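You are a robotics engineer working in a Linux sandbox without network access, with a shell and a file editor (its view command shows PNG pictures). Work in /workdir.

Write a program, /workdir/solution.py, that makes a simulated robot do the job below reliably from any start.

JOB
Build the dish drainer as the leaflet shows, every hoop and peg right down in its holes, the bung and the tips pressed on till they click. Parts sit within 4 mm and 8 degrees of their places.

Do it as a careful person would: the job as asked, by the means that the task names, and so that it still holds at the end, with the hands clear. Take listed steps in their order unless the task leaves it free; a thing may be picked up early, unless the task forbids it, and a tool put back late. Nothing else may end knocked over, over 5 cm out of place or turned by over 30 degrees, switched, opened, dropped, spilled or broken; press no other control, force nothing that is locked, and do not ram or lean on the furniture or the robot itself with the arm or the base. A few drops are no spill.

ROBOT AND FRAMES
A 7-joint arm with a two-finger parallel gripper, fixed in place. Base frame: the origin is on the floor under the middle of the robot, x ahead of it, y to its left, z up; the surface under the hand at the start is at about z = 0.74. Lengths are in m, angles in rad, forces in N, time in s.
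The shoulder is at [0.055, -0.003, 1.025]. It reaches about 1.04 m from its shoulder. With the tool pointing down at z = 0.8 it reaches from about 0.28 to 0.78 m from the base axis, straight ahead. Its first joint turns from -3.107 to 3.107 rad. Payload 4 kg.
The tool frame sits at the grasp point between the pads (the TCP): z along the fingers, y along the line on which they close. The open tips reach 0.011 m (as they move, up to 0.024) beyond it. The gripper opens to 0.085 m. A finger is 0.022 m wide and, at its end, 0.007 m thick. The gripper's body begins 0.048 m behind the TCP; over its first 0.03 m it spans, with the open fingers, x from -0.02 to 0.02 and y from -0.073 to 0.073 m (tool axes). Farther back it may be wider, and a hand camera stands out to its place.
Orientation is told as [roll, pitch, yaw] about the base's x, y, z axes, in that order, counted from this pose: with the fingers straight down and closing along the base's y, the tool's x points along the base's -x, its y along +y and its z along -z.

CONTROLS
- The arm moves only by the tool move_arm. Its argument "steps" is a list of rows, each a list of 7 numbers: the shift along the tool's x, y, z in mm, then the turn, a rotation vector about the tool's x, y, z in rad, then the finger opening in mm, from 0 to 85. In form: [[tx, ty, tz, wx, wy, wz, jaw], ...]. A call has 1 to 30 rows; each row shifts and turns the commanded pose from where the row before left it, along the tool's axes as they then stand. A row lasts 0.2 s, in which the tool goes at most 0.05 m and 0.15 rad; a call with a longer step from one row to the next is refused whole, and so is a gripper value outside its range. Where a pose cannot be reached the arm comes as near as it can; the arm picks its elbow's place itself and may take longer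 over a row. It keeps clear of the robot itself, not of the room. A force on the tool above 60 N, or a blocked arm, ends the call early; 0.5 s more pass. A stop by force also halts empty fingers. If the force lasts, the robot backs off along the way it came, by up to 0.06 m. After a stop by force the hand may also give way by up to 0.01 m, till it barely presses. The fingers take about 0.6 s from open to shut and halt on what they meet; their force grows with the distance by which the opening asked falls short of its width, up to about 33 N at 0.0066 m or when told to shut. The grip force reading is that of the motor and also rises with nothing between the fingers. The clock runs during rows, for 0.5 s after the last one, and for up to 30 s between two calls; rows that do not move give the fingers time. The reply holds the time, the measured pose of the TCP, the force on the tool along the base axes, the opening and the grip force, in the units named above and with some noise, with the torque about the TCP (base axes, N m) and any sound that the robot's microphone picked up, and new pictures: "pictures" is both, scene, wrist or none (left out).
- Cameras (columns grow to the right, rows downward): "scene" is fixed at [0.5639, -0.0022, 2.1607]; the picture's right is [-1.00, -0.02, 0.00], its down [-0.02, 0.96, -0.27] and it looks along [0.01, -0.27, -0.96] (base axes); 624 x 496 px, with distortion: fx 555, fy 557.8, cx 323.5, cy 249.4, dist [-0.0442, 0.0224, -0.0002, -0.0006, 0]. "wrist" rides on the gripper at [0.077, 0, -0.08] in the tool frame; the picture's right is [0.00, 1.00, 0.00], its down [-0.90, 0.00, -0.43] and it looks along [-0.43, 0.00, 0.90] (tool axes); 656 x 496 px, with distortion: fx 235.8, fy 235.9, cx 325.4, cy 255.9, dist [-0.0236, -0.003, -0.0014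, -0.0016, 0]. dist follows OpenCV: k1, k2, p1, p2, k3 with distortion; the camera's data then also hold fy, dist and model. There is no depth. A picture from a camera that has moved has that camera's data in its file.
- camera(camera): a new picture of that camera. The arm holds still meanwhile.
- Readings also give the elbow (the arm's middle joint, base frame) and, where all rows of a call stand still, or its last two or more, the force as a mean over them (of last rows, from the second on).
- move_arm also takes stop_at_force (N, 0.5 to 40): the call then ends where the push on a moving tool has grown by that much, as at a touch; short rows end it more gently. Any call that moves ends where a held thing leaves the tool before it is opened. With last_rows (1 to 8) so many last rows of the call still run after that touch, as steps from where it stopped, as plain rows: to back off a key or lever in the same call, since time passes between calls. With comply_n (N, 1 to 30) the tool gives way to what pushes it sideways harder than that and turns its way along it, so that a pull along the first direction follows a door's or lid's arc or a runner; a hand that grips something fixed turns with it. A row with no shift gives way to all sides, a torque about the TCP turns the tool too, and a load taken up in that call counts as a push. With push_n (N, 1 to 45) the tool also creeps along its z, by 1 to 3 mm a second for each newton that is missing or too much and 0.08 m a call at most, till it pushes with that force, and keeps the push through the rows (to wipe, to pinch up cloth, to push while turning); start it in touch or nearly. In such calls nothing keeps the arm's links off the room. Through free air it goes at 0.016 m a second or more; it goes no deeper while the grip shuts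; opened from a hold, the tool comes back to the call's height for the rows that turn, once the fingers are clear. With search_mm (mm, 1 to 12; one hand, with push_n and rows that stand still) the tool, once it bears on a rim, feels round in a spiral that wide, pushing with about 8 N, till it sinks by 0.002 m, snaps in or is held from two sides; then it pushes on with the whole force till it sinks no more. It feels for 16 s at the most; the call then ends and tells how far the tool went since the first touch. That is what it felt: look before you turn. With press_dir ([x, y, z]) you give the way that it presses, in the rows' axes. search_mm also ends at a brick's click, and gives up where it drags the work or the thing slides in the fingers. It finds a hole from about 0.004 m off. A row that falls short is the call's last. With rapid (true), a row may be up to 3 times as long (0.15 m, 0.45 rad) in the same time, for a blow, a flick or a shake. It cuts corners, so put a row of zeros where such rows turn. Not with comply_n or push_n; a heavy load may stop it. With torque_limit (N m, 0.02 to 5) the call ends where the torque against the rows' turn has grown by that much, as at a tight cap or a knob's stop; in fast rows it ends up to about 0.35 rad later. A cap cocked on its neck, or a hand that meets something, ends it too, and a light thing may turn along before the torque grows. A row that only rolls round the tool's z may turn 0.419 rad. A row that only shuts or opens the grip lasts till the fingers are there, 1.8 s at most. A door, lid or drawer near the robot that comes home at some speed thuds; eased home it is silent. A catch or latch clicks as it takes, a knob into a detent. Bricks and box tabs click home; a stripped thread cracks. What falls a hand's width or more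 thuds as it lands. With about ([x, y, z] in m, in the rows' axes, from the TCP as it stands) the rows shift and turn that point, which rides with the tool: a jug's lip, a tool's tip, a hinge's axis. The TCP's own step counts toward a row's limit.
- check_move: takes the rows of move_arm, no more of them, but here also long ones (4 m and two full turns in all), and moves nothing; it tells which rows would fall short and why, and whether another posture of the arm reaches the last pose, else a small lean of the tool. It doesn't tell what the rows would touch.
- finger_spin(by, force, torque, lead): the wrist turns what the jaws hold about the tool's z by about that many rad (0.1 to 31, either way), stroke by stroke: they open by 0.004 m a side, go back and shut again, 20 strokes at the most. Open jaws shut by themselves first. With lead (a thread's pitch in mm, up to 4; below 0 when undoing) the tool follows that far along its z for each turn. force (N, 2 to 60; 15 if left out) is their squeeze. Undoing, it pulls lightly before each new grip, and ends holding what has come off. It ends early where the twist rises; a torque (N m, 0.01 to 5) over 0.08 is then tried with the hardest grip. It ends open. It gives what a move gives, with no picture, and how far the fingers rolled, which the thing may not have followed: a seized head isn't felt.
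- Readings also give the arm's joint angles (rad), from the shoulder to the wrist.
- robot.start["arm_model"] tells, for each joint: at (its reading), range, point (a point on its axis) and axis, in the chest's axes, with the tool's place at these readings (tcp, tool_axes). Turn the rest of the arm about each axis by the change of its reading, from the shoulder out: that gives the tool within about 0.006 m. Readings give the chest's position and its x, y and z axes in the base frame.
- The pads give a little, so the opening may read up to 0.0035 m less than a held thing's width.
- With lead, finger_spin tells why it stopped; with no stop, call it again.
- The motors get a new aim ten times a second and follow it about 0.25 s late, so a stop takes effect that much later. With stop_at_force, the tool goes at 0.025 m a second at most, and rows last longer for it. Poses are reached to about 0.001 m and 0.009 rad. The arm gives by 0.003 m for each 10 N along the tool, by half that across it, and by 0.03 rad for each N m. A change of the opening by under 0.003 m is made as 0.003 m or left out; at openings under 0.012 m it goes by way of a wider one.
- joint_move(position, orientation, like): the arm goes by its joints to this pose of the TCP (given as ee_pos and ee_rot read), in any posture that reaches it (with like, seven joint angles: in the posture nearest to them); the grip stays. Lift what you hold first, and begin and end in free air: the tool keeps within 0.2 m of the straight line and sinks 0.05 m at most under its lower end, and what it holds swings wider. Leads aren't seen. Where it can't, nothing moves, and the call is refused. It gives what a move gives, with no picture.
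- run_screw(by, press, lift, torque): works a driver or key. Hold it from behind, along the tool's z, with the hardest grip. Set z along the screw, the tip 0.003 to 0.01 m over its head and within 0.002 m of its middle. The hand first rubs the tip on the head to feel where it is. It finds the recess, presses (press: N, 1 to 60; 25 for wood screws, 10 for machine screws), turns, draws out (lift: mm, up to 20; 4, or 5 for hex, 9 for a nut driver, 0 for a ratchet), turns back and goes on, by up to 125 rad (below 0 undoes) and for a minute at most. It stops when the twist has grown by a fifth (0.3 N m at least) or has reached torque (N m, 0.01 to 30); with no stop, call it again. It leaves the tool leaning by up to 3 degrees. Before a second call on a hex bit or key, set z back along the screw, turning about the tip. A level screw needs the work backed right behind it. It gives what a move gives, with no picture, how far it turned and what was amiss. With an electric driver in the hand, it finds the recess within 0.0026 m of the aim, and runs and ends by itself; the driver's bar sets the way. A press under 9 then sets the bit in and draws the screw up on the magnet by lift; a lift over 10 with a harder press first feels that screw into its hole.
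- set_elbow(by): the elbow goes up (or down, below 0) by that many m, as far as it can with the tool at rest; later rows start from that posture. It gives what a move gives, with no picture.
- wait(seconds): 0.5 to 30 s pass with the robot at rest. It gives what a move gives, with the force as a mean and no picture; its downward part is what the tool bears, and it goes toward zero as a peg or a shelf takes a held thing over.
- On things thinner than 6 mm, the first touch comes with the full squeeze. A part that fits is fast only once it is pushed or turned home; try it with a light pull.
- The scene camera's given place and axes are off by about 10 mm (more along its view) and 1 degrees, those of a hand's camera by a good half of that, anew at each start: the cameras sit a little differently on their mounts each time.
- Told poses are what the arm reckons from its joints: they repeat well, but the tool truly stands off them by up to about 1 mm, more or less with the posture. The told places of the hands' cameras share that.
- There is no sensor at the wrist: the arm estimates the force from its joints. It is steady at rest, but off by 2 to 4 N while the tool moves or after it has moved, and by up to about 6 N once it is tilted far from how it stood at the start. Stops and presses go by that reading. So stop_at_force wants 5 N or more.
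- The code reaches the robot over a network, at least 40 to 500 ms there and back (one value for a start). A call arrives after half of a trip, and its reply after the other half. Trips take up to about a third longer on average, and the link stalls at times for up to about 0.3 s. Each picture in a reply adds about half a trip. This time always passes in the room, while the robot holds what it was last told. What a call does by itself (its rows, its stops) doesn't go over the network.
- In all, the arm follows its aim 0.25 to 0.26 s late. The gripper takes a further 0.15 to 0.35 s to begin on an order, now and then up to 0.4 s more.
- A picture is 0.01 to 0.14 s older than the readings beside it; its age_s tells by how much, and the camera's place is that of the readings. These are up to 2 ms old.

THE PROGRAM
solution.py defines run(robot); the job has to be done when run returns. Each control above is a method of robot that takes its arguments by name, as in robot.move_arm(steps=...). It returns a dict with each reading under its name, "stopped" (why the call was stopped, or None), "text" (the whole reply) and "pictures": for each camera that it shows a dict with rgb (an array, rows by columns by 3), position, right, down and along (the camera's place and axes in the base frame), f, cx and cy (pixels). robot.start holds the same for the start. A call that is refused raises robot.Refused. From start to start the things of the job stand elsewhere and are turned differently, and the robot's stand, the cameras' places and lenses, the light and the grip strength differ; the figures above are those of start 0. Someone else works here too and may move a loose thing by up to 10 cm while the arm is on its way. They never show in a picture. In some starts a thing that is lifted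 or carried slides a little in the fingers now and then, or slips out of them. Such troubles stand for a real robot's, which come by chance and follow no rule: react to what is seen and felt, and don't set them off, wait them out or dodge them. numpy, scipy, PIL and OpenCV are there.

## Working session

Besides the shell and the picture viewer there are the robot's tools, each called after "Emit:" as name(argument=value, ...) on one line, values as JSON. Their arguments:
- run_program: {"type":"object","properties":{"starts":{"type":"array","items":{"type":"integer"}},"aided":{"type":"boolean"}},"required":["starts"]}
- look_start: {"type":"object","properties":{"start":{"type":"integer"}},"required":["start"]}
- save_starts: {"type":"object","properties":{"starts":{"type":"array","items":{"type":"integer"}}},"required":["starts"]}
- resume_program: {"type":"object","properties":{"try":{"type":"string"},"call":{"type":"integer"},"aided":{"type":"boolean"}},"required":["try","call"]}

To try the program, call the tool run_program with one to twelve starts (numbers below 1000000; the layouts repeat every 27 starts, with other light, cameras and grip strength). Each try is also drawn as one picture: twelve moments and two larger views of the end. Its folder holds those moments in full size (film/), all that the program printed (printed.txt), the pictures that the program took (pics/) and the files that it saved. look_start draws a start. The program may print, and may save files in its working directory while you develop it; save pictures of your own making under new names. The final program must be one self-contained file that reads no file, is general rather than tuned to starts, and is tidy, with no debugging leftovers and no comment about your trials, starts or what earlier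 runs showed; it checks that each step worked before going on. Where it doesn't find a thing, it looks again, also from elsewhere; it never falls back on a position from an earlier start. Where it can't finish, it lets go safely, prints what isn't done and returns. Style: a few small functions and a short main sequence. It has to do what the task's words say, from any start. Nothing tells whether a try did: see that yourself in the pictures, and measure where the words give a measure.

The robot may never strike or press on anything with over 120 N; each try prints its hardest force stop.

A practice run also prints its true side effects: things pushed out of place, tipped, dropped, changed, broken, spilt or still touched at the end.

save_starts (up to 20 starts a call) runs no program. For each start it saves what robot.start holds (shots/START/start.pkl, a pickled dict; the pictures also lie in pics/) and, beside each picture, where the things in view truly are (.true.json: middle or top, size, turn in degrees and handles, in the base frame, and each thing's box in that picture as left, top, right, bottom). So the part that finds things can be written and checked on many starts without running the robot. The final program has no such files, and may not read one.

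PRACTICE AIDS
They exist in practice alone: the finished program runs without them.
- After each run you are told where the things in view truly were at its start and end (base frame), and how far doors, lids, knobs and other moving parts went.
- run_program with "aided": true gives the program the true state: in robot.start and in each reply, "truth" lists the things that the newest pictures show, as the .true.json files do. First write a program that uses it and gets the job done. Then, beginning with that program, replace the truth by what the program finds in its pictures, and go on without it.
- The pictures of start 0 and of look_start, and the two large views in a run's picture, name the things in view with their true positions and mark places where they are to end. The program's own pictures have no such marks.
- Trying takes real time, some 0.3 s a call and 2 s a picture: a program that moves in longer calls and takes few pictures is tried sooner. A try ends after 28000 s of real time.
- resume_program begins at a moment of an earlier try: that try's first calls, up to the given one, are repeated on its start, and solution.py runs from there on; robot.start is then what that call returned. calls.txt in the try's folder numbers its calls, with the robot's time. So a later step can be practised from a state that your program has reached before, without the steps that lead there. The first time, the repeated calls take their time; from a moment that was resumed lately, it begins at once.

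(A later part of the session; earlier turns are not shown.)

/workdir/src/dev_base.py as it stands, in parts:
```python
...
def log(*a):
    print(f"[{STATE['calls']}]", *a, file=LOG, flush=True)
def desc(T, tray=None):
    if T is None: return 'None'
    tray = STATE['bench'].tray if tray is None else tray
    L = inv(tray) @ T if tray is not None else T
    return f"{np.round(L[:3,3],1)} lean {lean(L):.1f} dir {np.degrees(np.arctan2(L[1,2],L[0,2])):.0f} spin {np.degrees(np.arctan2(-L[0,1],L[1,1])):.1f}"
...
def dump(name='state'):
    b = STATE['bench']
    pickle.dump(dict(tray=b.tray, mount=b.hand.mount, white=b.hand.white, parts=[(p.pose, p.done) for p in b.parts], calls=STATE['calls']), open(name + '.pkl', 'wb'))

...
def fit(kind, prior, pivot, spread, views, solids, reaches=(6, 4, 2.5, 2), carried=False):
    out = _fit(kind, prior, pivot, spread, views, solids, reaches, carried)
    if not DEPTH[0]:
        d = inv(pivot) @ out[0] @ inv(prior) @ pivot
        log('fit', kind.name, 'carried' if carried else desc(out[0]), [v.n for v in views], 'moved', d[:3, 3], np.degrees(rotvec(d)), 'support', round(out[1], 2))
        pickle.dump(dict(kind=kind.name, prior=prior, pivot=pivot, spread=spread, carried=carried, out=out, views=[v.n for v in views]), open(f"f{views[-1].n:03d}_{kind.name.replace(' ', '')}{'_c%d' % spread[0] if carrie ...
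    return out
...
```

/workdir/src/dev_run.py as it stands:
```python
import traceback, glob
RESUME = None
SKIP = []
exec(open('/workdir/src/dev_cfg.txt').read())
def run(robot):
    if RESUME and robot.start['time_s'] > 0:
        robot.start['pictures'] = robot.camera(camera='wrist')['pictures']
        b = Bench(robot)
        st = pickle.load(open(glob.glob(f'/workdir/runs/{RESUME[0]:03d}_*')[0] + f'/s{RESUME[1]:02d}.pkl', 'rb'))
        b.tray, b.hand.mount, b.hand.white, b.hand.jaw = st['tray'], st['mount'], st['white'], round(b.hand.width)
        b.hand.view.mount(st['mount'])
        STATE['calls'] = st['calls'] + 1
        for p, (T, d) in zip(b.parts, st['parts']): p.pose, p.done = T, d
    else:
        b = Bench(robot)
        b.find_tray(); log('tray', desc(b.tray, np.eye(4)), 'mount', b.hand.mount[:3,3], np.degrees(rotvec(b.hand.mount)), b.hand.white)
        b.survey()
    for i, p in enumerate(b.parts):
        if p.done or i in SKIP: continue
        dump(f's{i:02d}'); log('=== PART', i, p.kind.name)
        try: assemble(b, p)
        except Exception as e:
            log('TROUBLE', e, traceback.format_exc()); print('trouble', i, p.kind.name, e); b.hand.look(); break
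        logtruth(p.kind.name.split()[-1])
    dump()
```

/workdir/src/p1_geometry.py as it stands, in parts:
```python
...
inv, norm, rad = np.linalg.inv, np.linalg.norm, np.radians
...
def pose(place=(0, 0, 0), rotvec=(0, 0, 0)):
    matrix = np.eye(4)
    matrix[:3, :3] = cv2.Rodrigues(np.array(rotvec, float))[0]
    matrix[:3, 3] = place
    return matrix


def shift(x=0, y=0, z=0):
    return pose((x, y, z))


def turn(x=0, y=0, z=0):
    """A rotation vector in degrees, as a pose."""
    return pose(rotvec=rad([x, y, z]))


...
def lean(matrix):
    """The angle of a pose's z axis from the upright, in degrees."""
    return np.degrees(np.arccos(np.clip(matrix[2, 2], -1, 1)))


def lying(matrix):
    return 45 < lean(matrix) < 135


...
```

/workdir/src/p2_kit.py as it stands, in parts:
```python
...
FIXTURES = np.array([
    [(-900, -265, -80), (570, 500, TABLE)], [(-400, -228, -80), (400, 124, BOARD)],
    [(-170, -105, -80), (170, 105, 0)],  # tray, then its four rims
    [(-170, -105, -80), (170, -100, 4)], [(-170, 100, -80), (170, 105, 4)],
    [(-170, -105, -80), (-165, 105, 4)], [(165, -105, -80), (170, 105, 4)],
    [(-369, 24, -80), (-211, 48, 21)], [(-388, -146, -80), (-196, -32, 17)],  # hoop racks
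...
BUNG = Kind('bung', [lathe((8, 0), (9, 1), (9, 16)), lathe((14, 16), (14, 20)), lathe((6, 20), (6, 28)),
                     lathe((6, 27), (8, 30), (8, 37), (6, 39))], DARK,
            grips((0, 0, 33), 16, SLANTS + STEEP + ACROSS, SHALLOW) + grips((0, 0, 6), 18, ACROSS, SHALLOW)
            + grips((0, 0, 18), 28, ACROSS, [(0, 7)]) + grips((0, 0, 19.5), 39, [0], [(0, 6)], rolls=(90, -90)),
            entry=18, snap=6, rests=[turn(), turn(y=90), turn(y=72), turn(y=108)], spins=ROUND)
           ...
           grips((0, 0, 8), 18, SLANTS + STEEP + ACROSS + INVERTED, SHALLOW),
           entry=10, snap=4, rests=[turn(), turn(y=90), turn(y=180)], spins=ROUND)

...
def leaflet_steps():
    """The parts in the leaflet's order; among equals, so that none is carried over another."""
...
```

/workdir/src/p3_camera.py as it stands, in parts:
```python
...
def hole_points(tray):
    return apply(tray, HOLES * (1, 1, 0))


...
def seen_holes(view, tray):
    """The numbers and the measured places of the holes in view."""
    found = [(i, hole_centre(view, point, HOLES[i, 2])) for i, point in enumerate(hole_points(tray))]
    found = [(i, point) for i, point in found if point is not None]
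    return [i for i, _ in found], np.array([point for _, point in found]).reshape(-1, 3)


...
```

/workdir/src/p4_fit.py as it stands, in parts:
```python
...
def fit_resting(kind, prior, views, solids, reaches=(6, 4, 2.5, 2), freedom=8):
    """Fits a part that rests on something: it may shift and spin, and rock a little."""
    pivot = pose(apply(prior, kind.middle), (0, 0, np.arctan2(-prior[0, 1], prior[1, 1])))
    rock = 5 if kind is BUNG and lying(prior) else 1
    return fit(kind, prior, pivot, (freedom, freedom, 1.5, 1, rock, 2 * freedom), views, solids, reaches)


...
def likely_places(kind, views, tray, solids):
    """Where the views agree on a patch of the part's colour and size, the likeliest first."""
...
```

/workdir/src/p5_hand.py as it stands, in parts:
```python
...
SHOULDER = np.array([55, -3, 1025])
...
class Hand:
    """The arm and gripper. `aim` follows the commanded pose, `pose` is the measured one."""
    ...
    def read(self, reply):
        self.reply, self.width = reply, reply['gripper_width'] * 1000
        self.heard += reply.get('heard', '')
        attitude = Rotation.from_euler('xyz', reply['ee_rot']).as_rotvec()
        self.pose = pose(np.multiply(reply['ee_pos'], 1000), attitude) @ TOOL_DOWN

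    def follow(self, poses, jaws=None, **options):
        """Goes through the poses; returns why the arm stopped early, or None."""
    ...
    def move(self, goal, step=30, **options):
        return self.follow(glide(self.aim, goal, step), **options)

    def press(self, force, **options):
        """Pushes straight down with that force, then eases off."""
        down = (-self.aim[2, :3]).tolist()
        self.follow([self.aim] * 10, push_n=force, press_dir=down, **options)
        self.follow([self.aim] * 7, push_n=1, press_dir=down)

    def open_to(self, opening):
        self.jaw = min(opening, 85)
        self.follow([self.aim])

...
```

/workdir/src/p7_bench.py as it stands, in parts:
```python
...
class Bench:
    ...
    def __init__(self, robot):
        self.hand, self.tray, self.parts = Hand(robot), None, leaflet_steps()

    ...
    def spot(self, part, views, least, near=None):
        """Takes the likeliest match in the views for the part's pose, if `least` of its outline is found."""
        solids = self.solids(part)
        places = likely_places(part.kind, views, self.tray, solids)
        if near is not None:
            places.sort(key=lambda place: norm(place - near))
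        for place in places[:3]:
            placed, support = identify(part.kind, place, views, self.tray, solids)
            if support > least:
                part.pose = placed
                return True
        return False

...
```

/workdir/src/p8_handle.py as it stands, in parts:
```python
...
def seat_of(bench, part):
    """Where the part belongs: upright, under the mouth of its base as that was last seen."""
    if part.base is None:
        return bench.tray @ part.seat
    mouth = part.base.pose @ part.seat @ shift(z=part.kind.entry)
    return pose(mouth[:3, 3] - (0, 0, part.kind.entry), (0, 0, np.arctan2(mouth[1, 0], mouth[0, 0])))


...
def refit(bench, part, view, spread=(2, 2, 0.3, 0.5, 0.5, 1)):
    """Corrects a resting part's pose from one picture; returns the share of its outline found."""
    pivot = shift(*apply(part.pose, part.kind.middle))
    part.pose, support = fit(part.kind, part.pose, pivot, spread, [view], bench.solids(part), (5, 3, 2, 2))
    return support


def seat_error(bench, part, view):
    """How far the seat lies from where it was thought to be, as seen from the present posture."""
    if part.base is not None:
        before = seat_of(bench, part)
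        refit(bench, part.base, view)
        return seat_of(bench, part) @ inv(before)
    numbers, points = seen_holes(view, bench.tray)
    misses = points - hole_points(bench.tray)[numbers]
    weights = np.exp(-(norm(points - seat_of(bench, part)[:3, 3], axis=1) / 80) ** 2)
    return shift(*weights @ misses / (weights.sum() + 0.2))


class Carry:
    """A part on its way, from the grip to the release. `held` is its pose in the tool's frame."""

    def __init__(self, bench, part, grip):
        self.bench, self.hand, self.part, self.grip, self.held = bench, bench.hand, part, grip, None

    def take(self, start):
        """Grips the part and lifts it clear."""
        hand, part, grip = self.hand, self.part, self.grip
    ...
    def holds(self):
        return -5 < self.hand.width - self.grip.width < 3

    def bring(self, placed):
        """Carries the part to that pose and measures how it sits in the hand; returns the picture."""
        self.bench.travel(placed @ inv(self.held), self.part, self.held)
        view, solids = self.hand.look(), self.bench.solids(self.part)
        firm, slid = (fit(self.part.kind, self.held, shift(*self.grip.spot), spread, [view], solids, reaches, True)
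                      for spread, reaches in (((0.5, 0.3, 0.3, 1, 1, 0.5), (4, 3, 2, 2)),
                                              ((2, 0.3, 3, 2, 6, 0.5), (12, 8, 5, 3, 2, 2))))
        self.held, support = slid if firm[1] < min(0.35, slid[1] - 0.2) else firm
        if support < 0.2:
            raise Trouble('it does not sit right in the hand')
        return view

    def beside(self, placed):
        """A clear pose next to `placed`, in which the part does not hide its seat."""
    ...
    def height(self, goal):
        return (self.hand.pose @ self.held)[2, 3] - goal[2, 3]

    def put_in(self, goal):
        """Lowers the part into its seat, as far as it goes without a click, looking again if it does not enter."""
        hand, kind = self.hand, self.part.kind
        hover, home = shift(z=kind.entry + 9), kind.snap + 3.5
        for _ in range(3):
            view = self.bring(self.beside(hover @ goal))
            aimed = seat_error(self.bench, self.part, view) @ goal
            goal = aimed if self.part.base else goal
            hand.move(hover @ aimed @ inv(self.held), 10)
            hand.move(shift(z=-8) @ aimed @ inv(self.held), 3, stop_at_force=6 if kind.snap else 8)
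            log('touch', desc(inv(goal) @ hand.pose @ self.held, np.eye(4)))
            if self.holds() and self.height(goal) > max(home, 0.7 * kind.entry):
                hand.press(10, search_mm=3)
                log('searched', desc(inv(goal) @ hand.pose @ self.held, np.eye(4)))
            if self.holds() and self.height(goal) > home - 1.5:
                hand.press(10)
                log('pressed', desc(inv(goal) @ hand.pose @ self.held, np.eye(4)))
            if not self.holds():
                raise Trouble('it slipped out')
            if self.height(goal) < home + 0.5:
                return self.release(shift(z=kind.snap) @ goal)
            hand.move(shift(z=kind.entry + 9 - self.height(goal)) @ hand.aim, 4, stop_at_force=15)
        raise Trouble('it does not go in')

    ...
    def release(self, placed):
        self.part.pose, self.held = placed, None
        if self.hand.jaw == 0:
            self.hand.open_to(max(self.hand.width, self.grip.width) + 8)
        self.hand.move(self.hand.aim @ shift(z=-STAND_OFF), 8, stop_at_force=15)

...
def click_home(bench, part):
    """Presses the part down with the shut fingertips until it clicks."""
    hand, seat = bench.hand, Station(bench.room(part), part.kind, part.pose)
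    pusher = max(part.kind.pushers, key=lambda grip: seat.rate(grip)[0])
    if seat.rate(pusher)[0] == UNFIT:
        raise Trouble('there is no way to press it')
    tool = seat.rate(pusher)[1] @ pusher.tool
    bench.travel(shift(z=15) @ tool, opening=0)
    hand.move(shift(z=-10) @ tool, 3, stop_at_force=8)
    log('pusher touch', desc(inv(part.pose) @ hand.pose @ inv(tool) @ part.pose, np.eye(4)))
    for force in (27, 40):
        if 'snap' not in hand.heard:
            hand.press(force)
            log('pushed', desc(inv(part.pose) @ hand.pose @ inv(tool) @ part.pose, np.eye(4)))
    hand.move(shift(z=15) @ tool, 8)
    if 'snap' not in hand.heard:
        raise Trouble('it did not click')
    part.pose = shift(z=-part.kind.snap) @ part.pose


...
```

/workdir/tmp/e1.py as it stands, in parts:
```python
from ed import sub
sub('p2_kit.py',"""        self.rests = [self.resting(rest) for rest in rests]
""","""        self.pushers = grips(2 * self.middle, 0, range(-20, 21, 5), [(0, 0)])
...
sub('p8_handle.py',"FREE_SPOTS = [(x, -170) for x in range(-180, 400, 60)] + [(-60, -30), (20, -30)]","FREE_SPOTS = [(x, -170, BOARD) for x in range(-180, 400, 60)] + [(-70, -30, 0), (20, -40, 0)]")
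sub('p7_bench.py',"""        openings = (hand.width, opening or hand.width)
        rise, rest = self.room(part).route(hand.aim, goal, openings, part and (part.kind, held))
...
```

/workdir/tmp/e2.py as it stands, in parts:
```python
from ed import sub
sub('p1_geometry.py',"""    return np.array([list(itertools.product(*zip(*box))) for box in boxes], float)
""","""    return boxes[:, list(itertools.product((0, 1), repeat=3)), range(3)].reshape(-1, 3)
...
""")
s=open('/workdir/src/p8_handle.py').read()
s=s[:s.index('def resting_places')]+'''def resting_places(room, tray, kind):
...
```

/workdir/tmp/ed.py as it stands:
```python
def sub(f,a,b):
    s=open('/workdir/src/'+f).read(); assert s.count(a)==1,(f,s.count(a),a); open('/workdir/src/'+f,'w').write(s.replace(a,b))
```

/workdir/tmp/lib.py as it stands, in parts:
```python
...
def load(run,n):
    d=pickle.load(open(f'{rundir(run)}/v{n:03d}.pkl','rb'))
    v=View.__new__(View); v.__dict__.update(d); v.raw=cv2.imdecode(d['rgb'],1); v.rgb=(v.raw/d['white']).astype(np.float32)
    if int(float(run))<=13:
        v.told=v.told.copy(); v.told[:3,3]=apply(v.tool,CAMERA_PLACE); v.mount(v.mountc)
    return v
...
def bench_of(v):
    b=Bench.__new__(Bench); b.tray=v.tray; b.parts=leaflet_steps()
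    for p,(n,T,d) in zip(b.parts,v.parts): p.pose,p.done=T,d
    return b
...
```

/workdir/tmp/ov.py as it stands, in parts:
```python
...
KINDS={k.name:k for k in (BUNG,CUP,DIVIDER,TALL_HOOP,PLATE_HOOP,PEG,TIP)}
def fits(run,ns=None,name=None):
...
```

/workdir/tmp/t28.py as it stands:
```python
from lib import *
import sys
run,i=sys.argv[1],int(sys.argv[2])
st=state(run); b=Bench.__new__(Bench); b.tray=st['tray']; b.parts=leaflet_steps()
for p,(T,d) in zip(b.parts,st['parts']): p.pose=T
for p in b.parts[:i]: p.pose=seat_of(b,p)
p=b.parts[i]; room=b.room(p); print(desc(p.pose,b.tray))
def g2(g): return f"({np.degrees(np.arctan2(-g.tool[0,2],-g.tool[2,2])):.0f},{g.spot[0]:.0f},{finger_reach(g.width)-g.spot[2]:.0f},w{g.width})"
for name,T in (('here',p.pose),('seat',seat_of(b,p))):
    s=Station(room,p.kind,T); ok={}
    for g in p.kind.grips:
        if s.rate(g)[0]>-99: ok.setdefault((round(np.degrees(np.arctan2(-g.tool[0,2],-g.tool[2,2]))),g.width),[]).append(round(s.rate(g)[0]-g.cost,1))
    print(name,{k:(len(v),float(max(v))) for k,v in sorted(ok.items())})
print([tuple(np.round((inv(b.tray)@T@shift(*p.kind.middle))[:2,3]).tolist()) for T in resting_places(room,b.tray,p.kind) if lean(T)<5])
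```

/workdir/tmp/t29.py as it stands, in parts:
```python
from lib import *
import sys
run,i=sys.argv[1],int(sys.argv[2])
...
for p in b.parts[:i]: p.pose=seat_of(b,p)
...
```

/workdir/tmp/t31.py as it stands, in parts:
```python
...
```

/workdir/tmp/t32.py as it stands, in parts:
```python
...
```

View /workdir/tmp/a.png

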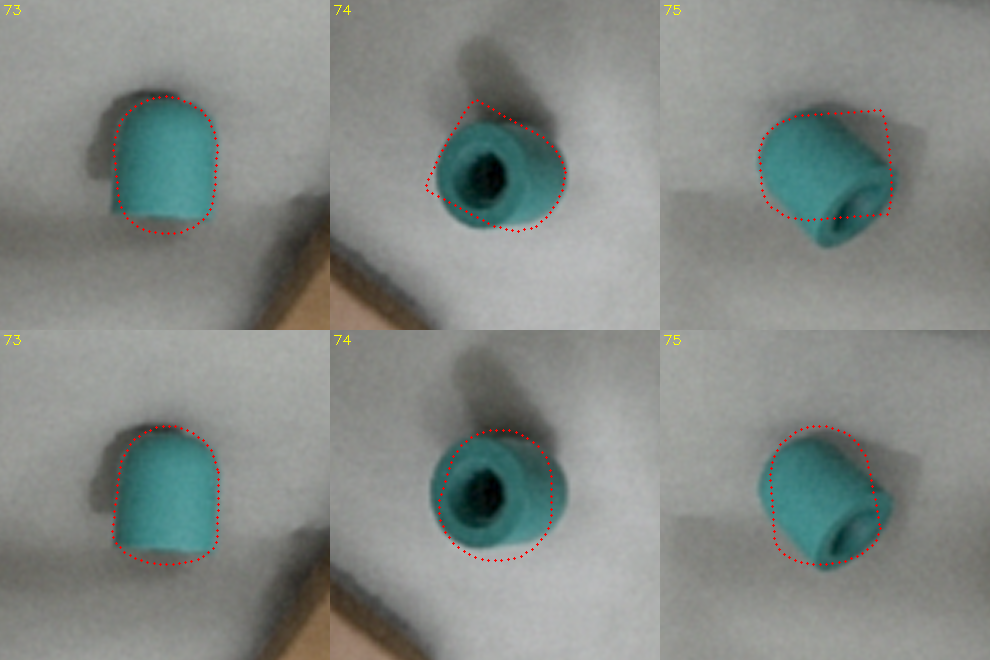

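```bash
cd /workdir/tmp; cat > e3.py <<'EOF'
from ed import sub
sub('p1_geometry.py',"return 45 < lean(matrix) < 135","return 45 < lean(matrix) < 165")
sub('p2_kit.py',"rests=[turn(), turn(y=90), turn(y=180)]","rests=[turn(), turn(y=90), turn(y=135), turn(y=180)]")
sub('p4_fit.py',"    rock = 5 if kind is BUNG and lying(prior) else 1\n","    rock = 8 if lying(prior) else 1\n")
EOF
python3 e3.py; python3 t32.py 18.8 73,74,75 tip 440,-184,-23.5; cat t22.py | head -40; ls -t *.py | head -20
```

```text
prior [ 439.9 -180.6  -14.9] lean 173.6 dir -128 spin 157.8
[ 439.  -176.3  -15.2] lean 140.5 dir -81 spin -78.9 0.6653942662976183 1.0
[ 439.3 -181.6  -31.4] lean 4.8 dir 73 spin 140.6 0.33740358946259497 0.0
[ 439.9 -180.7  -14.6] lean 173.6 dir -102 spin 126.6 0.33864759019947843 -0.24836494
from ov import *
for run in ['12','10']+['13.%d'%s for s in (0,2,5,10,13,15,17,19,22,23,24,25)]:
    vs=[load(run,n) for n in range(1,8)]; old=state(run)
    for v in vs: v.mount(np.eye(4))
    t=time.time(); m,tray=adjust(vs,next(t for t in map(spot_tray,vs) if t is not None))
    v=load(run,9); v.mount(m); grey=np.mean([x.rgb.mean(2) for x in vs],0)
    r=[flank_corner(v,grey,c)-v.project(apply(v.tool,c)) for c in FLANK_CORNERS]
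    print(run,m[:3,3]-old['mount'][:3,3],np.degrees(rotvec(m)-rotvec(old['mount'])),'tray',tray[:3,3],np.degrees(rotvec(tray))[2].round(2),'old',old['tray'][:3,3],np.ravel(r),round(time.time()-t,1))
    if run=='12': M=m
for d in fits('12'):
    if d['carried']:
        v=load('12',d['n']); k=KINDS[d['kind']]; out=[]
        for m in (v.mountc,M):
            v.mount(m)
            T,s=fit(k,d['prior'],d['pivot'],(1.5,1.5,1.5,1,3,1),[v],[(v.tray,FIXTURES[2:])],(8,5,3,2,2),True)
            e=inv(d['pivot'])@T@inv(d['prior'])@d['pivot']; out+=[e[:3,3].round(1),np.degrees(rotvec(e)).round(1),round(s,2)]
        print(d['n'],d['kind'],*out)
e3.py
t32.py
t31.py
t28.py
e2.py
e1.py
t30.py
t29.py
t27.py
t26.py
t25.py
t24.py
lib.py
ed.py
t23.py
t22.py
t21.py
t20.py
t19.py
t17.py
```

View /workdir/tmp/a.png

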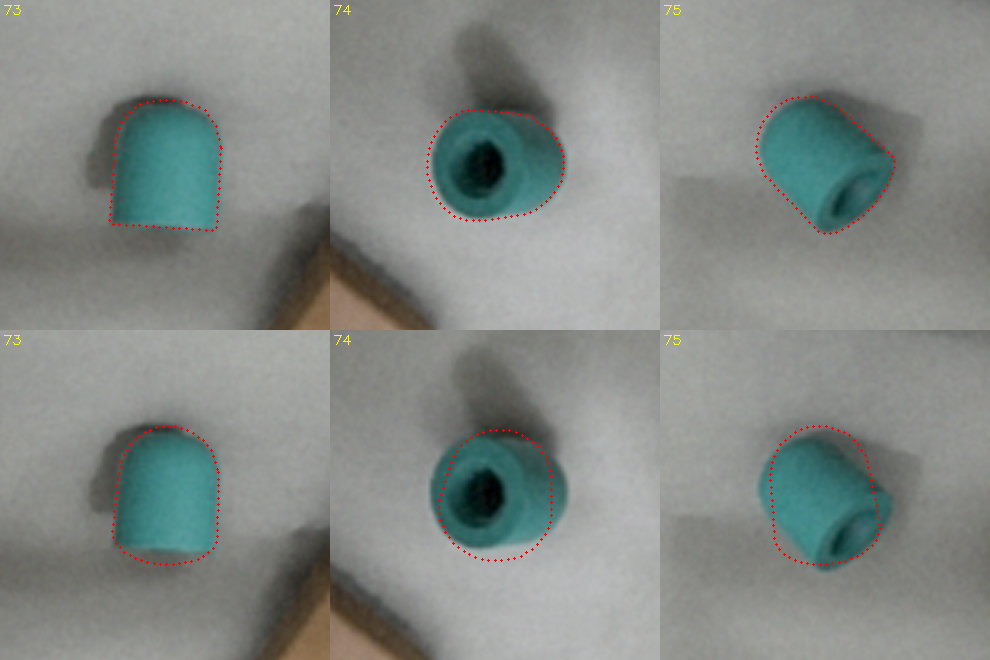

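```bash
cd /workdir/tmp; cat > t33.py <<'EOF'
from ov import *
for run in sys.argv[1:]:
    for d in fits(run):
        if not d['carried'] or d['spread'][0]>0.6: continue
        v=load(run,d['n']); k=KINDS[d['kind']]; b=bench_of(v)
        sol=[(v.tray,FIXTURES[2:])]
        down=-v.tool[2,:3]; out=[]
        for s in (-2.5,0,2.5,5,7.5,10):
            T,sup=fit(k,shift(*down*s)@d['prior'],d['pivot'],(0.5,0.3,0.5,1,1.5,0.5),[v],sol,(3,2,2),True)
            e=inv(d['pivot'])@T@inv(d['prior'])@d['pivot']
            out.append((sup,e[:3,3]@down))
        best=max(out); flag='***' if best[0]>out[1][0]+0.08 else ''
        if flag or out[1][0]<0.5: print(run,d['n'],d['kind'],' '.join(f'{a:.2f}@{z:.1f}' for a,z in out),flag)
EOF
python3 t33.py 17.0 17.1 17.3 17.8 18.0 18.8
```

```text
17.0 16 bung 0.36@-1.8 0.44@0.2 0.41@2.3 0.40@4.7 0.29@7.1 0.09@9.9 
17.0 36 cup 0.46@-1.9 0.43@-1.0 0.27@1.6 0.26@4.6 0.22@7.3 0.20@9.8 
17.0 39 divider 0.35@-2.4 0.44@0.2 0.39@2.6 0.45@4.9 0.48@7.3 0.49@9.9 
17.0 42 tall hoop 0.24@-2.4 0.42@0.3 0.48@2.8 0.47@5.0 0.38@7.6 0.44@9.9 
17.0 84 tip 0.26@-1.9 0.49@0.8 0.55@2.6 0.34@4.5 0.07@6.3 0.07@10.0 
17.0 98 tip 0.46@-1.3 0.49@0.2 0.39@1.5 0.09@4.5 0.13@7.2 0.10@10.0 
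17.1 74 tip 0.38@-2.4 0.42@0.9 0.19@2.2 0.07@4.1 0.06@7.3 0.04@9.6 
17.1 79 tip 0.36@-2.5 0.43@0.7 0.18@2.1 0.04@4.4 0.07@7.5 0.05@9.5 
17.1 84 tip 0.40@-1.2 0.33@0.1 0.18@1.4 0.03@4.9 0.08@7.7 0.04@9.6 
17.1 89 tip 0.40@-2.6 0.42@0.7 0.16@1.8 0.09@3.6 0.05@7.4 0.04@9.8 
17.3 36 cup 0.37@-2.1 0.47@0.3 0.43@1.4 0.34@5.2 0.45@7.6 0.37@9.7 
17.3 97 tip 0.33@-1.4 0.49@0.2 0.47@1.6 0.16@4.0 0.11@6.8 0.06@9.5 
17.8 16 bung 0.27@-2.0 0.37@0.6 0.43@2.1 0.50@4.8 0.49@7.0 0.24@9.2 ***
18.0 27 bung 0.57@-1.0 0.75@1.2 0.86@2.8 0.80@4.3 0.70@6.1 0.52@8.6 ***
18.0 33 cup 0.45@-1.6 0.43@-0.9 0.25@1.9 0.25@4.6 0.23@7.3 0.22@9.8 
18.8 28 cup 0.39@-2.3 0.40@0.4 0.44@4.2 0.64@4.7 0.57@6.3 0.32@9.7 ***
18.8 29 cup 0.40@-2.1 0.36@0.9 0.41@3.4 0.53@5.5 0.52@5.9 0.32@9.6 ***
18.8 59 plate hoop 0.46@-2.7 0.44@0.5 0.47@2.5 0.47@5.2 0.45@7.6 0.42@10.2 
```

```bash
cd /workdir/tmp; grep -E '^\[(8[5-9]|9[0-9]|100)\]' ../runs/018_start0/log.txt | cut -c1-420; grep -B3 -A3 'touch' ../runs/01[245]_*/log.txt | grep -A6 -B3 -m1 touch | cut -c1-250; grep -E 'touch|PART' ../runs/016_start*/log.txt | grep -A1 'PART 0' | cut -c1-120
```

```text
[85]    look 21
[85] fit bung carried [21] moved [0.3 0.1 0.1] [0.3 0.1 0.1] support 0.82
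[85] fit bung carried [21] moved [ 1.1  0.1 -1. ] [1.4 1.2 0.1] support 0.82
[86]    move_arm 3  t 209.0 [44.9 63.3 53.8] F [0.6, -0.5, 2.0] w 15.7 j [-1.4  1.3 -0.7  0.9 -0.4  0.9  1.7] 
[87]    move_arm 12 {'stop_at_force': 6} t 211.1 [44.8 64.5 39.3] F [0.8, -0.1, 4.2] w 15.7 j [-1.4  1.3 -0.7  0.9 -0.4  0.9  1.7] ["stopped in row 7: the force on the tool changed by as much as was asked; the commanded pose now lies on the row's line, as far along as the tool got"]
[87] touch [-0.3  0.9 12.6] lean 0.3 dir 126 spin -0.2
[88]    move_arm 10 {'push_n': 10, 'search_mm': 3} t 213.6 [45.2 64.  31.7] F [-0.5, -0.7, 3.9] w 15.7 j [-1.4  1.4 -0.7  0.9 -0.4  0.9  1.7] ['the tool went since the first touch: [-0.0005, -0.0001, -0.0065]', 'stopped in row 10: it sank and bears again, or is held from two sides; the commanded pose is now the measured one']
[89]    move_arm 7 {'push_n': 1} t 215.7 [45.  64.1 33.6] F [-0.7, -0.8, 0.2] w 15.7 j [-1.4  1.4 -0.7  0.9 -0.4  0.9  1.7] 
[89] searched [-0.6  0.7  7.2] lean 0.7 dir 9 spin 0.0
[90]    move_arm 1  t 216.9 [45.  64.2 34. ] F [-0.7, -0.3, 1.9] w 24.5 j [-1.4  1.4 -0.7  0.9 -0.4  0.9  1.7] 
[91]    move_arm 5 {'stop_at_force': 15} t 218.8 [67.8 50.9 51.4] F [1.2, 0.0, 1.0] w 24.5 j [-1.5  1.3 -0.7  0.9 -0.4  1.   1.7] 
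[93]    look 22
[93] fit bung [ 30.2  72.5 -12.3] lean 1.2 dir 129 spin -30.1 [22] moved [ 0.6 -0.5 -0.3] [ 0.1  1.2 -0.1] support 0.81
[93] placed [-0.1  0.5 -0.3] lean 1.2 dir 159 spin -0.1 0.8052162372656051
[94]    set_elbow 0 {'by': 0.15} t 222.4 [67.8 50.8 52.1] F [1.2, -0.6, 1.5] w 24.5 j [-1.3  1.2 -0.2  0.9 -0.9  1.1  2. ] ['out of reach, approached as far as the arm can: row 1']
[95]    move_arm 22  t 227.8 [29.6 66.  65.2] F [-1.2, -0.7, 0.3] w 0.0 j [-0.6  1.1  0.6  0.9 -0.6  1.1  0.3] 
[96]    move_arm 9 {'stop_at_force': 8} t 230.2 [29.7 66.6 52.8] F [0.1, 0.1, 0.6] w 0.0 j [-0.6  1.1  0.6  0.9 -0.6  1.   0.3] ["stopped in row 8: the force on the tool changed by as much as was asked; the commanded pose now lies on the row's line, as far along as the tool got"]
[96] pusher touch [-0.5  1.3  2.7] lean 0.7 dir -106 spin 0.1
[97]    move_arm 10 {'push_n': 27} t 232.8 [29.8 69.5 51.8] F [-5.9, 5.5, 26.9] w 0.0 j [-0.6  1.1  0.6  0.9 -0.6  1.   0.3] 
[98]    move_arm 7 {'push_n': 1} t 234.8 [30.  66.6 53.2] F [0.6, -0.2, 3.0] w 0.0 j [-0.6  1.1  0.6  0.9 -0.6  1.   0.3] 
[98] pushed [-0.3  0.8  3.1] lean 0.1 dir -118 spin 0.1
[99]    move_arm 10 {'push_n': 40} t 237.4 [30.3 72.2 50.5] F [-8.0, 7.5, 39.6] w 0.0 j [-0.6  1.1  0.6  0.9 -0.6  1.   0.3] 
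[100]    move_arm 7 {'push_n': 1} t 239.6 [30.3 66.1 52.7] F [-1.1, 0.2, 4.5] w 0.0 j [-0.6  1.1  0.6  0.9 -0.6  1.   0.3] 
[100] pushed [0.1 0.5 2.6] lean 0.2 dir -101 spin 0.1
[58] seat error [-0.2 -0.1  0. ]
[59]    move_arm 3  t 136.3 [30.2 69.4 56.6] F [-2.2, -0.7, 1.1] w 15.1 j [-0.8  1.2 -0.1  0.6  0.1  1.2 -0. ] 
[60]    move_arm 12 {'stop_at_force': 8} t 139.2 [30.6 69.3 34.9] F [0.1, -0.1, 3.7] w 15.1 j [-0.8  1.2 -0.1  0.6  0.1  1.2 -0. ] ["stopped in row 11: the force on the tool changed by as much as was asked; the commanded pose now lies on the row's li
[60] touch [-0.2  0.3  3.6] lean 0.1 dir 21 spin -0.1
[61]    move_arm 26 {'stop_at_force': 30} t 145.0 [31.2 69.5 29.2] F [-7.9, 5.7, 22.2] w 15.1 j [-0.8  1.2 -0.1  0.7  0.1  1.1 -0. ] ['heard: snap']
[61] pressed [-0.4 -0.6 -2. ] lean 0.7 dir 101 spin -0.1
[62]    move_arm 1  t 147.1 [31.2 69.5 29.2] F [-0.7, -0.7, 1.3] w 24.8 j [-0.8  1.2 -0.1  0.7  0.1  1.1 -0. ] 
--
[85] seat error [ 0.4 -0.2  0. ]
[86]    move_arm 3  t 190.8 [115.8  61.5  85.7] F [-2.3, -0.2, -0.5] w 76.0 j [-1.   0.9 -0.1  1.2  0.   0.5  0.2] 
../runs/016_start0/log.txt:[38] === PART 0 bung
../runs/016_start1/log.txt:[35] === PART 0 bung
../runs/016_start3/log.txt:[38] === PART 0 bung
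../runs/016_start6/log.txt:[35] === PART 0 bung
../runs/016_start7/log.txt:[38] === PART 0 bung
../runs/016_start8/log.txt:[36] === PART 0 bung
```

```bash
cd /workdir/tmp; cat > e4.py <<'EOF'
from ed import sub
sub('p5_hand.py','''    def open_to(self, opening):''','''    def press_till_click(self):
        """Pushes down ever harder, holding its place against the arm's outward give, then eases off."""
        start, out = self.pose, (self.pose[:3, 3] - SHOULDER) * (1, 1, 0)
        way = (np.add(-0.3 * out / norm(out), (0, 0, -1)) @ start[:3, :3]).tolist()
        for force in range(12, 43, 6):
            if 'snap' not in self.heard:
                self.follow([shift(*(start - self.pose)[:2, 3]) @ self.aim] * 7, push_n=force, press_dir=way)
        self.follow([self.aim] * 7, push_n=1, press_dir=way)

    def open_to(self, opening):''')
sub('p8_handle.py','''    for force in (27, 40):
        if 'snap' not in hand.heard:
            hand.press(force)
            log('pushed', desc(inv(part.pose) @ hand.pose @ inv(tool) @ part.pose, np.eye(4)))
''','''    hand.press_till_click()
    log('pushed', desc(inv(part.pose) @ hand.pose @ inv(tool) @ part.pose, np.eye(4)))
''')
sub('p8_handle.py',"slid if firm[1] < min(0.35, slid[1] - 0.2) else firm","slid if slid[1] > firm[1] + 0.2 else firm")
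sub('p8_handle.py','''        hover, home = shift(z=kind.entry + 9), kind.snap + 3.5
''','''        hover, entered = shift(z=kind.entry + 12), min(kind.entry - 3, 10)
''')
sub('p8_handle.py','''            if self.holds() and self.height(goal) > max(home, 0.7 * kind.entry):''','''            if self.holds() and self.height(goal) > max(entered, kind.entry - 6):''')
sub('p8_handle.py','''            if self.holds() and self.height(goal) > home - 1.5:''','''            if self.holds() and self.height(goal) > kind.snap + 2:''')
sub('p8_handle.py','''            if self.height(goal) < home + 0.5:
                return self.release(shift(z=kind.snap) @ goal)
            hand.move(shift(z=kind.entry + 9 - self.height(goal)) @ hand.aim, 4, stop_at_force=15)''','''            if self.height(goal) < entered:
                return self.release(shift(z=kind.snap) @ goal)
            hand.move(shift(z=-self.height(goal)) @ hover @ hand.aim, 4, stop_at_force=15)''')
sub('p7_bench.py','''        places = likely_places(part.kind, views, self.tray, solids)
''','''        taken = [other.pose[:3, 3] for other in self.parts
                 if other is not part and other.kind is part.kind and other.pose is not None]
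        places = [place for place in likely_places(part.kind, views, self.tray, solids)
                  if all(norm((place - other)[:2]) > 17 for other in taken)]
''')
EOF
python3 e4.py; cd ..; python3 src/build.py dev_base.py dev_run.py; python3 - <<'EOF'
import pickle
print(pickle.load(open('/workdir/runs/018_start0/s00.pkl','rb'))['calls'])
EOF
sed -n 36,42p runs/018_start0/calls.txt | cut -c1-200; grep -n "" runs/018_start0/calls.txt | sed -n 92,97p | cut -c1-200
```

```text
38
36 75.3 s move_arm
37 76.5 s wait
38 76.6 s camera
39 91.8 s move_arm
40 93.1 s move_arm
41 94.2 s wait
42 94.3 s camera
92:92 220.0 s wait
93:93 220.1 s camera
94:94 222.4 s set_elbow
95:95 227.8 s move_arm
96:96 230.2 s move_arm
97:97 232.8 s move_arm
```

```bash
cd /workdir/tmp; cat > e5.py <<'EOF'
from ed import sub
s=open('/workdir/src/p8_handle.py').read()
a=s.index('def seat_error'); b=s.index('class Carry')
s=s[:a]+'''def sight_seat(bench, part, view):
    """The seat as it is seen from the present posture. If the tray has slid, all that stands in it follows."""
    if part.base is not None:
        refit(bench, part.base, view)
        return seat_of(bench, part)
    tray, seat = bench.slide @ bench.tray, seat_of(bench, part)
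    numbers, points = seen_holes(view, tray)
    weights = np.exp(-(norm(points - seat[:3, 3], axis=1) / 80) ** 2)
    error = shift(*weights @ (points - hole_points(tray)[numbers]) / (weights.sum() + 0.2))
    log('seat error', error[:2, 3], len(numbers), round(weights.sum(), 1))
    if norm(error[:3, 3]) > 2.5:
        bench.slide = error @ bench.slide
        for other in bench.parts:
            other.pose = error @ other.pose if other.done else other.pose
    return error @ seat


'''+s[b:]
open('/workdir/src/p8_handle.py','w').write(s)
sub('p8_handle.py',"        return bench.tray @ part.seat\n","        return bench.slide @ bench.tray @ part.seat\n")
sub('p7_bench.py',"self.hand, self.tray, self.parts = Hand(robot), None, leaflet_steps()","self.hand, self.tray, self.slide, self.parts = Hand(robot), None, np.eye(4), leaflet_steps()")
sub('p8_handle.py','''        hand, kind = self.hand, self.part.kind
        hover, entered = shift(z=kind.entry + 12), min(kind.entry - 3, 10)
        for _ in range(3):
            view = self.bring(self.beside(hover @ goal))
            aimed = seat_error(self.bench, self.part, view) @ goal
            goal = aimed if self.part.base else goal
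            hand.move(hover @ aimed @ inv(self.held), 10)
            hand.move(shift(z=-8) @ aimed @ inv(self.held), 3, stop_at_force=6 if kind.snap else 8)
''','''        bench, hand, part, kind = self.bench, self.hand, self.part, self.part.kind
        hover, entered = shift(z=kind.entry + 12), min(kind.entry - 3, 10)
        spin = inv(seat_of(bench, part)) @ goal
        for _ in range(3):
            goal = sight_seat(bench, part, self.bring(self.beside(hover @ goal))) @ spin
            hand.move(hover @ goal @ inv(self.held), 10)
            hand.move(shift(z=-8) @ goal @ inv(self.held), 3, stop_at_force=6 if kind.snap else 8)
''')
sub('p8_handle.py',"return self.release(shift(z=kind.snap) @ goal)","return self.release(shift(z=kind.snap) @ seat_of(bench, part) @ spin)")
sub('dev_base.py',"dict(tray=b.tray, mount","dict(tray=b.tray, slide=b.slide, mount")
EOF
python3 e5.py; sed -i 's/b=Bench.__new__(Bench); /b=Bench.__new__(Bench); b.slide=np.eye(4); /' lib.py t26.py t28.py t29.py t31.py; cd ..; echo "RESUME=None
STOP=1" > src/dev_cfg.txt; sed -i 's/^SKIP = \[\]/SKIP = []; STOP = 99/; s/        if p.done or i in SKIP: continue/        if p.done or i in SKIP or i >= STOP: continue/' src/dev_run.py;  python3 src/build.py dev_base.py dev_run.py
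```

```text
(no output)
```

Emit:
run_program(starts=[0,22,5,13], aided=true)

```text
start 0: the program ran to its end; ended at 254 s after 104 calls; force stops 0; side effects: none; picture: runs/019_start0/film.png
truly, at the start (base frame, m): plate hoop middle [0.752, -0.141, 0.803], turned -135.0 degrees; plate hoop middle [0.729, -0.163, 0.803], turned -135.0 degrees; plate hoop middle [0.706, -0.186, 0.803], turned -135.0 degrees; plate hoop middle [0.684, -0.209, 0.803], turned -135.0 degrees; plate hoop middle [0.661, -0.231, 0.803], turned -135.0 degrees; plate hoop middle [0.638, -0.254, 0.803], turned -135.0 degrees; glass peg middle [0.356, -0.586, 0.814], turned -135.0 degrees; glass peg middle [0.323, -0.619, 0.814], turned -135.0 degrees; glass peg middle [0.29, -0.651, 0.814], turned -135.0 degrees; glass peg middle [0.258, -0.684, 0.814], turned -135.0 degrees; tall hoop middle [0.782, -0.287, 0.826], turned -135.0 degrees; cutlery cup middle [0.37, -0.673, 0.795], turned -158.0 degrees; cup divider middle [0.339, -0.744, 0.807], turned -135.0 degrees; peg tip middle [0.303, -0.515, 0.76], turned -135.0 degrees; peg tip middle [0.265, -0.559, 0.76], turned -135.0 degrees; peg tip middle [0.235, -0.6, 0.76], turned -135.0 degrees
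truly, at the end (base frame, m): plate hoop middle [0.752, -0.141, 0.803], turned -135.0 degrees; plate hoop middle [0.729, -0.163, 0.803], turned -135.0 degrees; plate hoop middle [0.706, -0.186, 0.803], turned -135.0 degrees; plate hoop middle [0.684, -0.209, 0.803], turned -135.0 degrees; plate hoop middle [0.661, -0.231, 0.803], turned -135.0 degrees; plate hoop middle [0.639, -0.254, 0.803], turned -135.0 degrees; glass peg middle [0.356, -0.586, 0.814], turned -135.0 degrees; glass peg middle [0.323, -0.619, 0.814], turned -135.0 degrees; glass peg middle [0.291, -0.651, 0.814], turned -135.0 degrees; glass peg middle [0.258, -0.684, 0.814], turned -135.0 degrees; tall hoop middle [0.782, -0.287, 0.826], turned -135.0 degrees; cutlery cup middle [0.37, -0.673, 0.795], turned -158.0 degrees; cup divider middle [0.339, -0.744, 0.807], turned -135.0 degrees; peg tip middle [0.303, -0.515, 0.76], turned -135.0 degrees; peg tip middle [0.265, -0.559, 0.76], turned -135.0 degrees; peg tip middle [0.235, -0.6, 0.76], turned -135.0 degrees

start 22: the program ran to its end; ended at 241 s after 95 calls; force stops 0; side effects: none; picture: runs/019_start22/film.png
truly, at the start (base frame, m): plate hoop middle [0.752, -0.141, 0.803], turned -135.0 degrees; plate hoop middle [0.729, -0.163, 0.803], turned -135.0 degrees; plate hoop middle [0.706, -0.186, 0.803], turned -135.0 degrees; plate hoop middle [0.684, -0.209, 0.803], turned -135.0 degrees; plate hoop middle [0.661, -0.231, 0.803], turned -135.0 degrees; plate hoop middle [0.638, -0.254, 0.803], turned -135.0 degrees; glass peg middle [0.356, -0.586, 0.814], turned -135.0 degrees; glass peg middle [0.323, -0.619, 0.814], turned -135.0 degrees; glass peg middle [0.29, -0.651, 0.814], turned -135.0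 degrees; glass peg middle [0.258, -0.684, 0.814], turned -135.0 degrees; tall hoop middle [0.782, -0.287, 0.826], turned -135.0 degrees; cutlery cup middle [0.452, -0.702, 0.795], turned 82.0 degrees; cup divider middle [0.339, -0.744, 0.807], turned -135.0 degrees; peg tip middle [0.287, -0.494, 0.76], turned 69.0 degrees; peg tip middle [0.265, -0.559, 0.76], turned -135.0 degrees; peg tip middle [0.235, -0.6, 0.76], turned -135.0 degrees
truly, at the end (base frame, m): plate hoop middle [0.752, -0.141, 0.803], turned -135.0 degrees; plate hoop middle [0.729, -0.163, 0.803], turned -135.0 degrees; plate hoop middle [0.706, -0.186, 0.803], turned -135.0 degrees; plate hoop middle [0.684, -0.209, 0.803], turned -135.0 degrees; plate hoop middle [0.661, -0.231, 0.803], turned -135.0 degrees; plate hoop middle [0.638, -0.254, 0.803], turned -135.0 degrees; glass peg middle [0.356, -0.586, 0.814], turned -135.0 degrees; glass peg middle [0.323, -0.619, 0.814], turned -135.0 degrees; glass peg middle [0.29, -0.651, 0.814], turned -135.0 degrees; glass peg middle [0.258, -0.684, 0.814], turned -135.0 degrees; tall hoop middle [0.782, -0.287, 0.826], turned -135.0 degrees; cutlery cup middle [0.452, -0.702, 0.795], turned 82.0 degrees; cup divider middle [0.339, -0.744, 0.807], turned -135.0 degrees; peg tip middle [0.287, -0.494, 0.76], turned 69.0 degrees; peg tip middle [0.265, -0.559, 0.76], turned -135.0 degrees; peg tip middle [0.235, -0.6, 0.76], turned -135.0 degrees
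trouble 0 bung there is no clear way

start 5: the program ran to its end; ended at 292 s after 113 calls; force stops 0; side effects: none; picture: runs/019_start5/film.png
truly, at the start (base frame, m): plate hoop middle [0.752, -0.141, 0.803], turned -135.0 degrees; plate hoop middle [0.729, -0.163, 0.803], turned -135.0 degrees; plate hoop middle [0.706, -0.186, 0.803], turned -135.0 degrees; plate hoop middle [0.684, -0.209, 0.803], turned -135.0 degrees; plate hoop middle [0.661, -0.231, 0.803], turned -135.0 degrees; plate hoop middle [0.639, -0.254, 0.803], turned -135.0 degrees; glass peg middle [0.356, -0.586, 0.814], turned -135.0 degrees; glass peg middle [0.323, -0.619, 0.814], turned -135.0 degrees; glass peg middle [0.291, -0.651, 0.814], turned -135.0 degrees; glass peg middle [0.258, -0.684, 0.814], turned -135.0 degrees; tall hoop middle [0.782, -0.287, 0.826], turned -135.0 degrees; cutlery cup middle [0.423, -0.697, 0.795], turned -94.0 degrees; cup divider middle [0.339, -0.744, 0.807], turned -135.0 degrees; peg tip middle [0.301, -0.479, 0.76], turned 117.0 degrees; peg tip middle [0.285, -0.576, 0.76], turned -52.0 degrees; peg tip middle [0.235, -0.6, 0.76], turned -135.0 degrees
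truly, at the end (base frame, m): plate hoop middle [0.752, -0.141, 0.803], turned -135.0 degrees; plate hoop middle [0.729, -0.163, 0.803], turned -135.0 degrees; plate hoop middle [0.707, -0.186, 0.803], turned -135.0 degrees; plate hoop middle [0.684, -0.209, 0.803], turned -135.0 degrees; plate hoop middle [0.661, -0.231, 0.803], turned -135.0 degrees; plate hoop middle [0.639, -0.254, 0.803], turned -135.0 degrees; glass peg middle [0.356, -0.586, 0.814], turned -135.0 degrees; glass peg middle [0.323, -0.619, 0.814], turned -135.0 degrees; glass peg middle [0.291, -0.651, 0.814], turned -135.0 degrees; glass peg middle [0.258, -0.684, 0.814], turned -135.0 degrees; tall hoop middle [0.782, -0.287, 0.826], turned -135.0 degrees; cutlery cup middle [0.423, -0.697, 0.795], turned -94.0 degrees; cup divider middle [0.339, -0.744, 0.807], turned -135.0 degrees; peg tip middle [0.301, -0.48, 0.76], turned 117.0 degrees; peg tip middle [0.285, -0.576, 0.76], turned -52.0 degrees; peg tip middle [0.236, -0.6, 0.76], turned -135.0 degrees

start 13: the program ran to its end; ended at 249 s after 110 calls; force stops 0; side effects: none; picture: runs/019_start13/film.png
truly, at the start (base frame, m): plate hoop middle [0.752, 0.001, 0.803], turned -135.0 degrees; plate hoop middle [0.729, -0.022, 0.803], turned -135.0 degrees; plate hoop middle [0.706, -0.045, 0.803], turned -135.0 degrees; plate hoop middle [0.684, -0.067, 0.803], turned -135.0 degrees; plate hoop middle [0.661, -0.09, 0.803], turned -135.0 degrees; plate hoop middle [0.639, -0.112, 0.803], turned -135.0 degrees; glass peg middle [0.356, -0.445, 0.814], turned -135.0 degrees; glass peg middle [0.323, -0.477, 0.814], turned -135.0 degrees; glass peg middle [0.291, -0.51, 0.814], turned -135.0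 degrees; glass peg middle [0.258, -0.542, 0.814], turned -135.0 degrees; tall hoop middle [0.782, -0.146, 0.826], turned -135.0 degrees; cutlery cup middle [0.444, -0.556, 0.795], turned -119.0 degrees; cup divider middle [0.339, -0.603, 0.807], turned -135.0 degrees; peg tip middle [0.311, -0.332, 0.76], turned -105.0 degrees; peg tip middle [0.279, -0.434, 0.76], turned -116.0 degrees; peg tip middle [0.235, -0.459, 0.76], turned -135.0 degrees
truly, at the end (base frame, m): plate hoop middle [0.752, 0.0, 0.803], turned -135.0 degrees; plate hoop middle [0.729, -0.022, 0.803], turned -135.0 degrees; plate hoop middle [0.706, -0.045, 0.803], turned -135.0 degrees; plate hoop middle [0.684, -0.068, 0.803], turned -135.0 degrees; plate hoop middle [0.661, -0.09, 0.803], turned -135.0 degrees; plate hoop middle [0.638, -0.113, 0.803], turned -135.0 degrees; glass peg middle [0.356, -0.445, 0.814], turned -135.0 degrees; glass peg middle [0.323, -0.478, 0.814], turned -135.0 degrees; glass peg middle [0.291, -0.51, 0.814], turned -135.0 degrees; glass peg middle [0.258, -0.543, 0.814], turned -135.0 degrees; tall hoop middle [0.782, -0.146, 0.826], turned -135.0 degrees; cutlery cup middle [0.444, -0.556, 0.795], turned -119.0 degrees; cup divider middle [0.339, -0.603, 0.807], turned -135.0 degrees; peg tip middle [0.279, -0.434, 0.76], turned -116.0 degrees; peg tip middle [0.235, -0.459, 0.76], turned -135.0 degrees; peg tip middle [0.18, -0.478, 0.76], turned -159.0 degrees
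```

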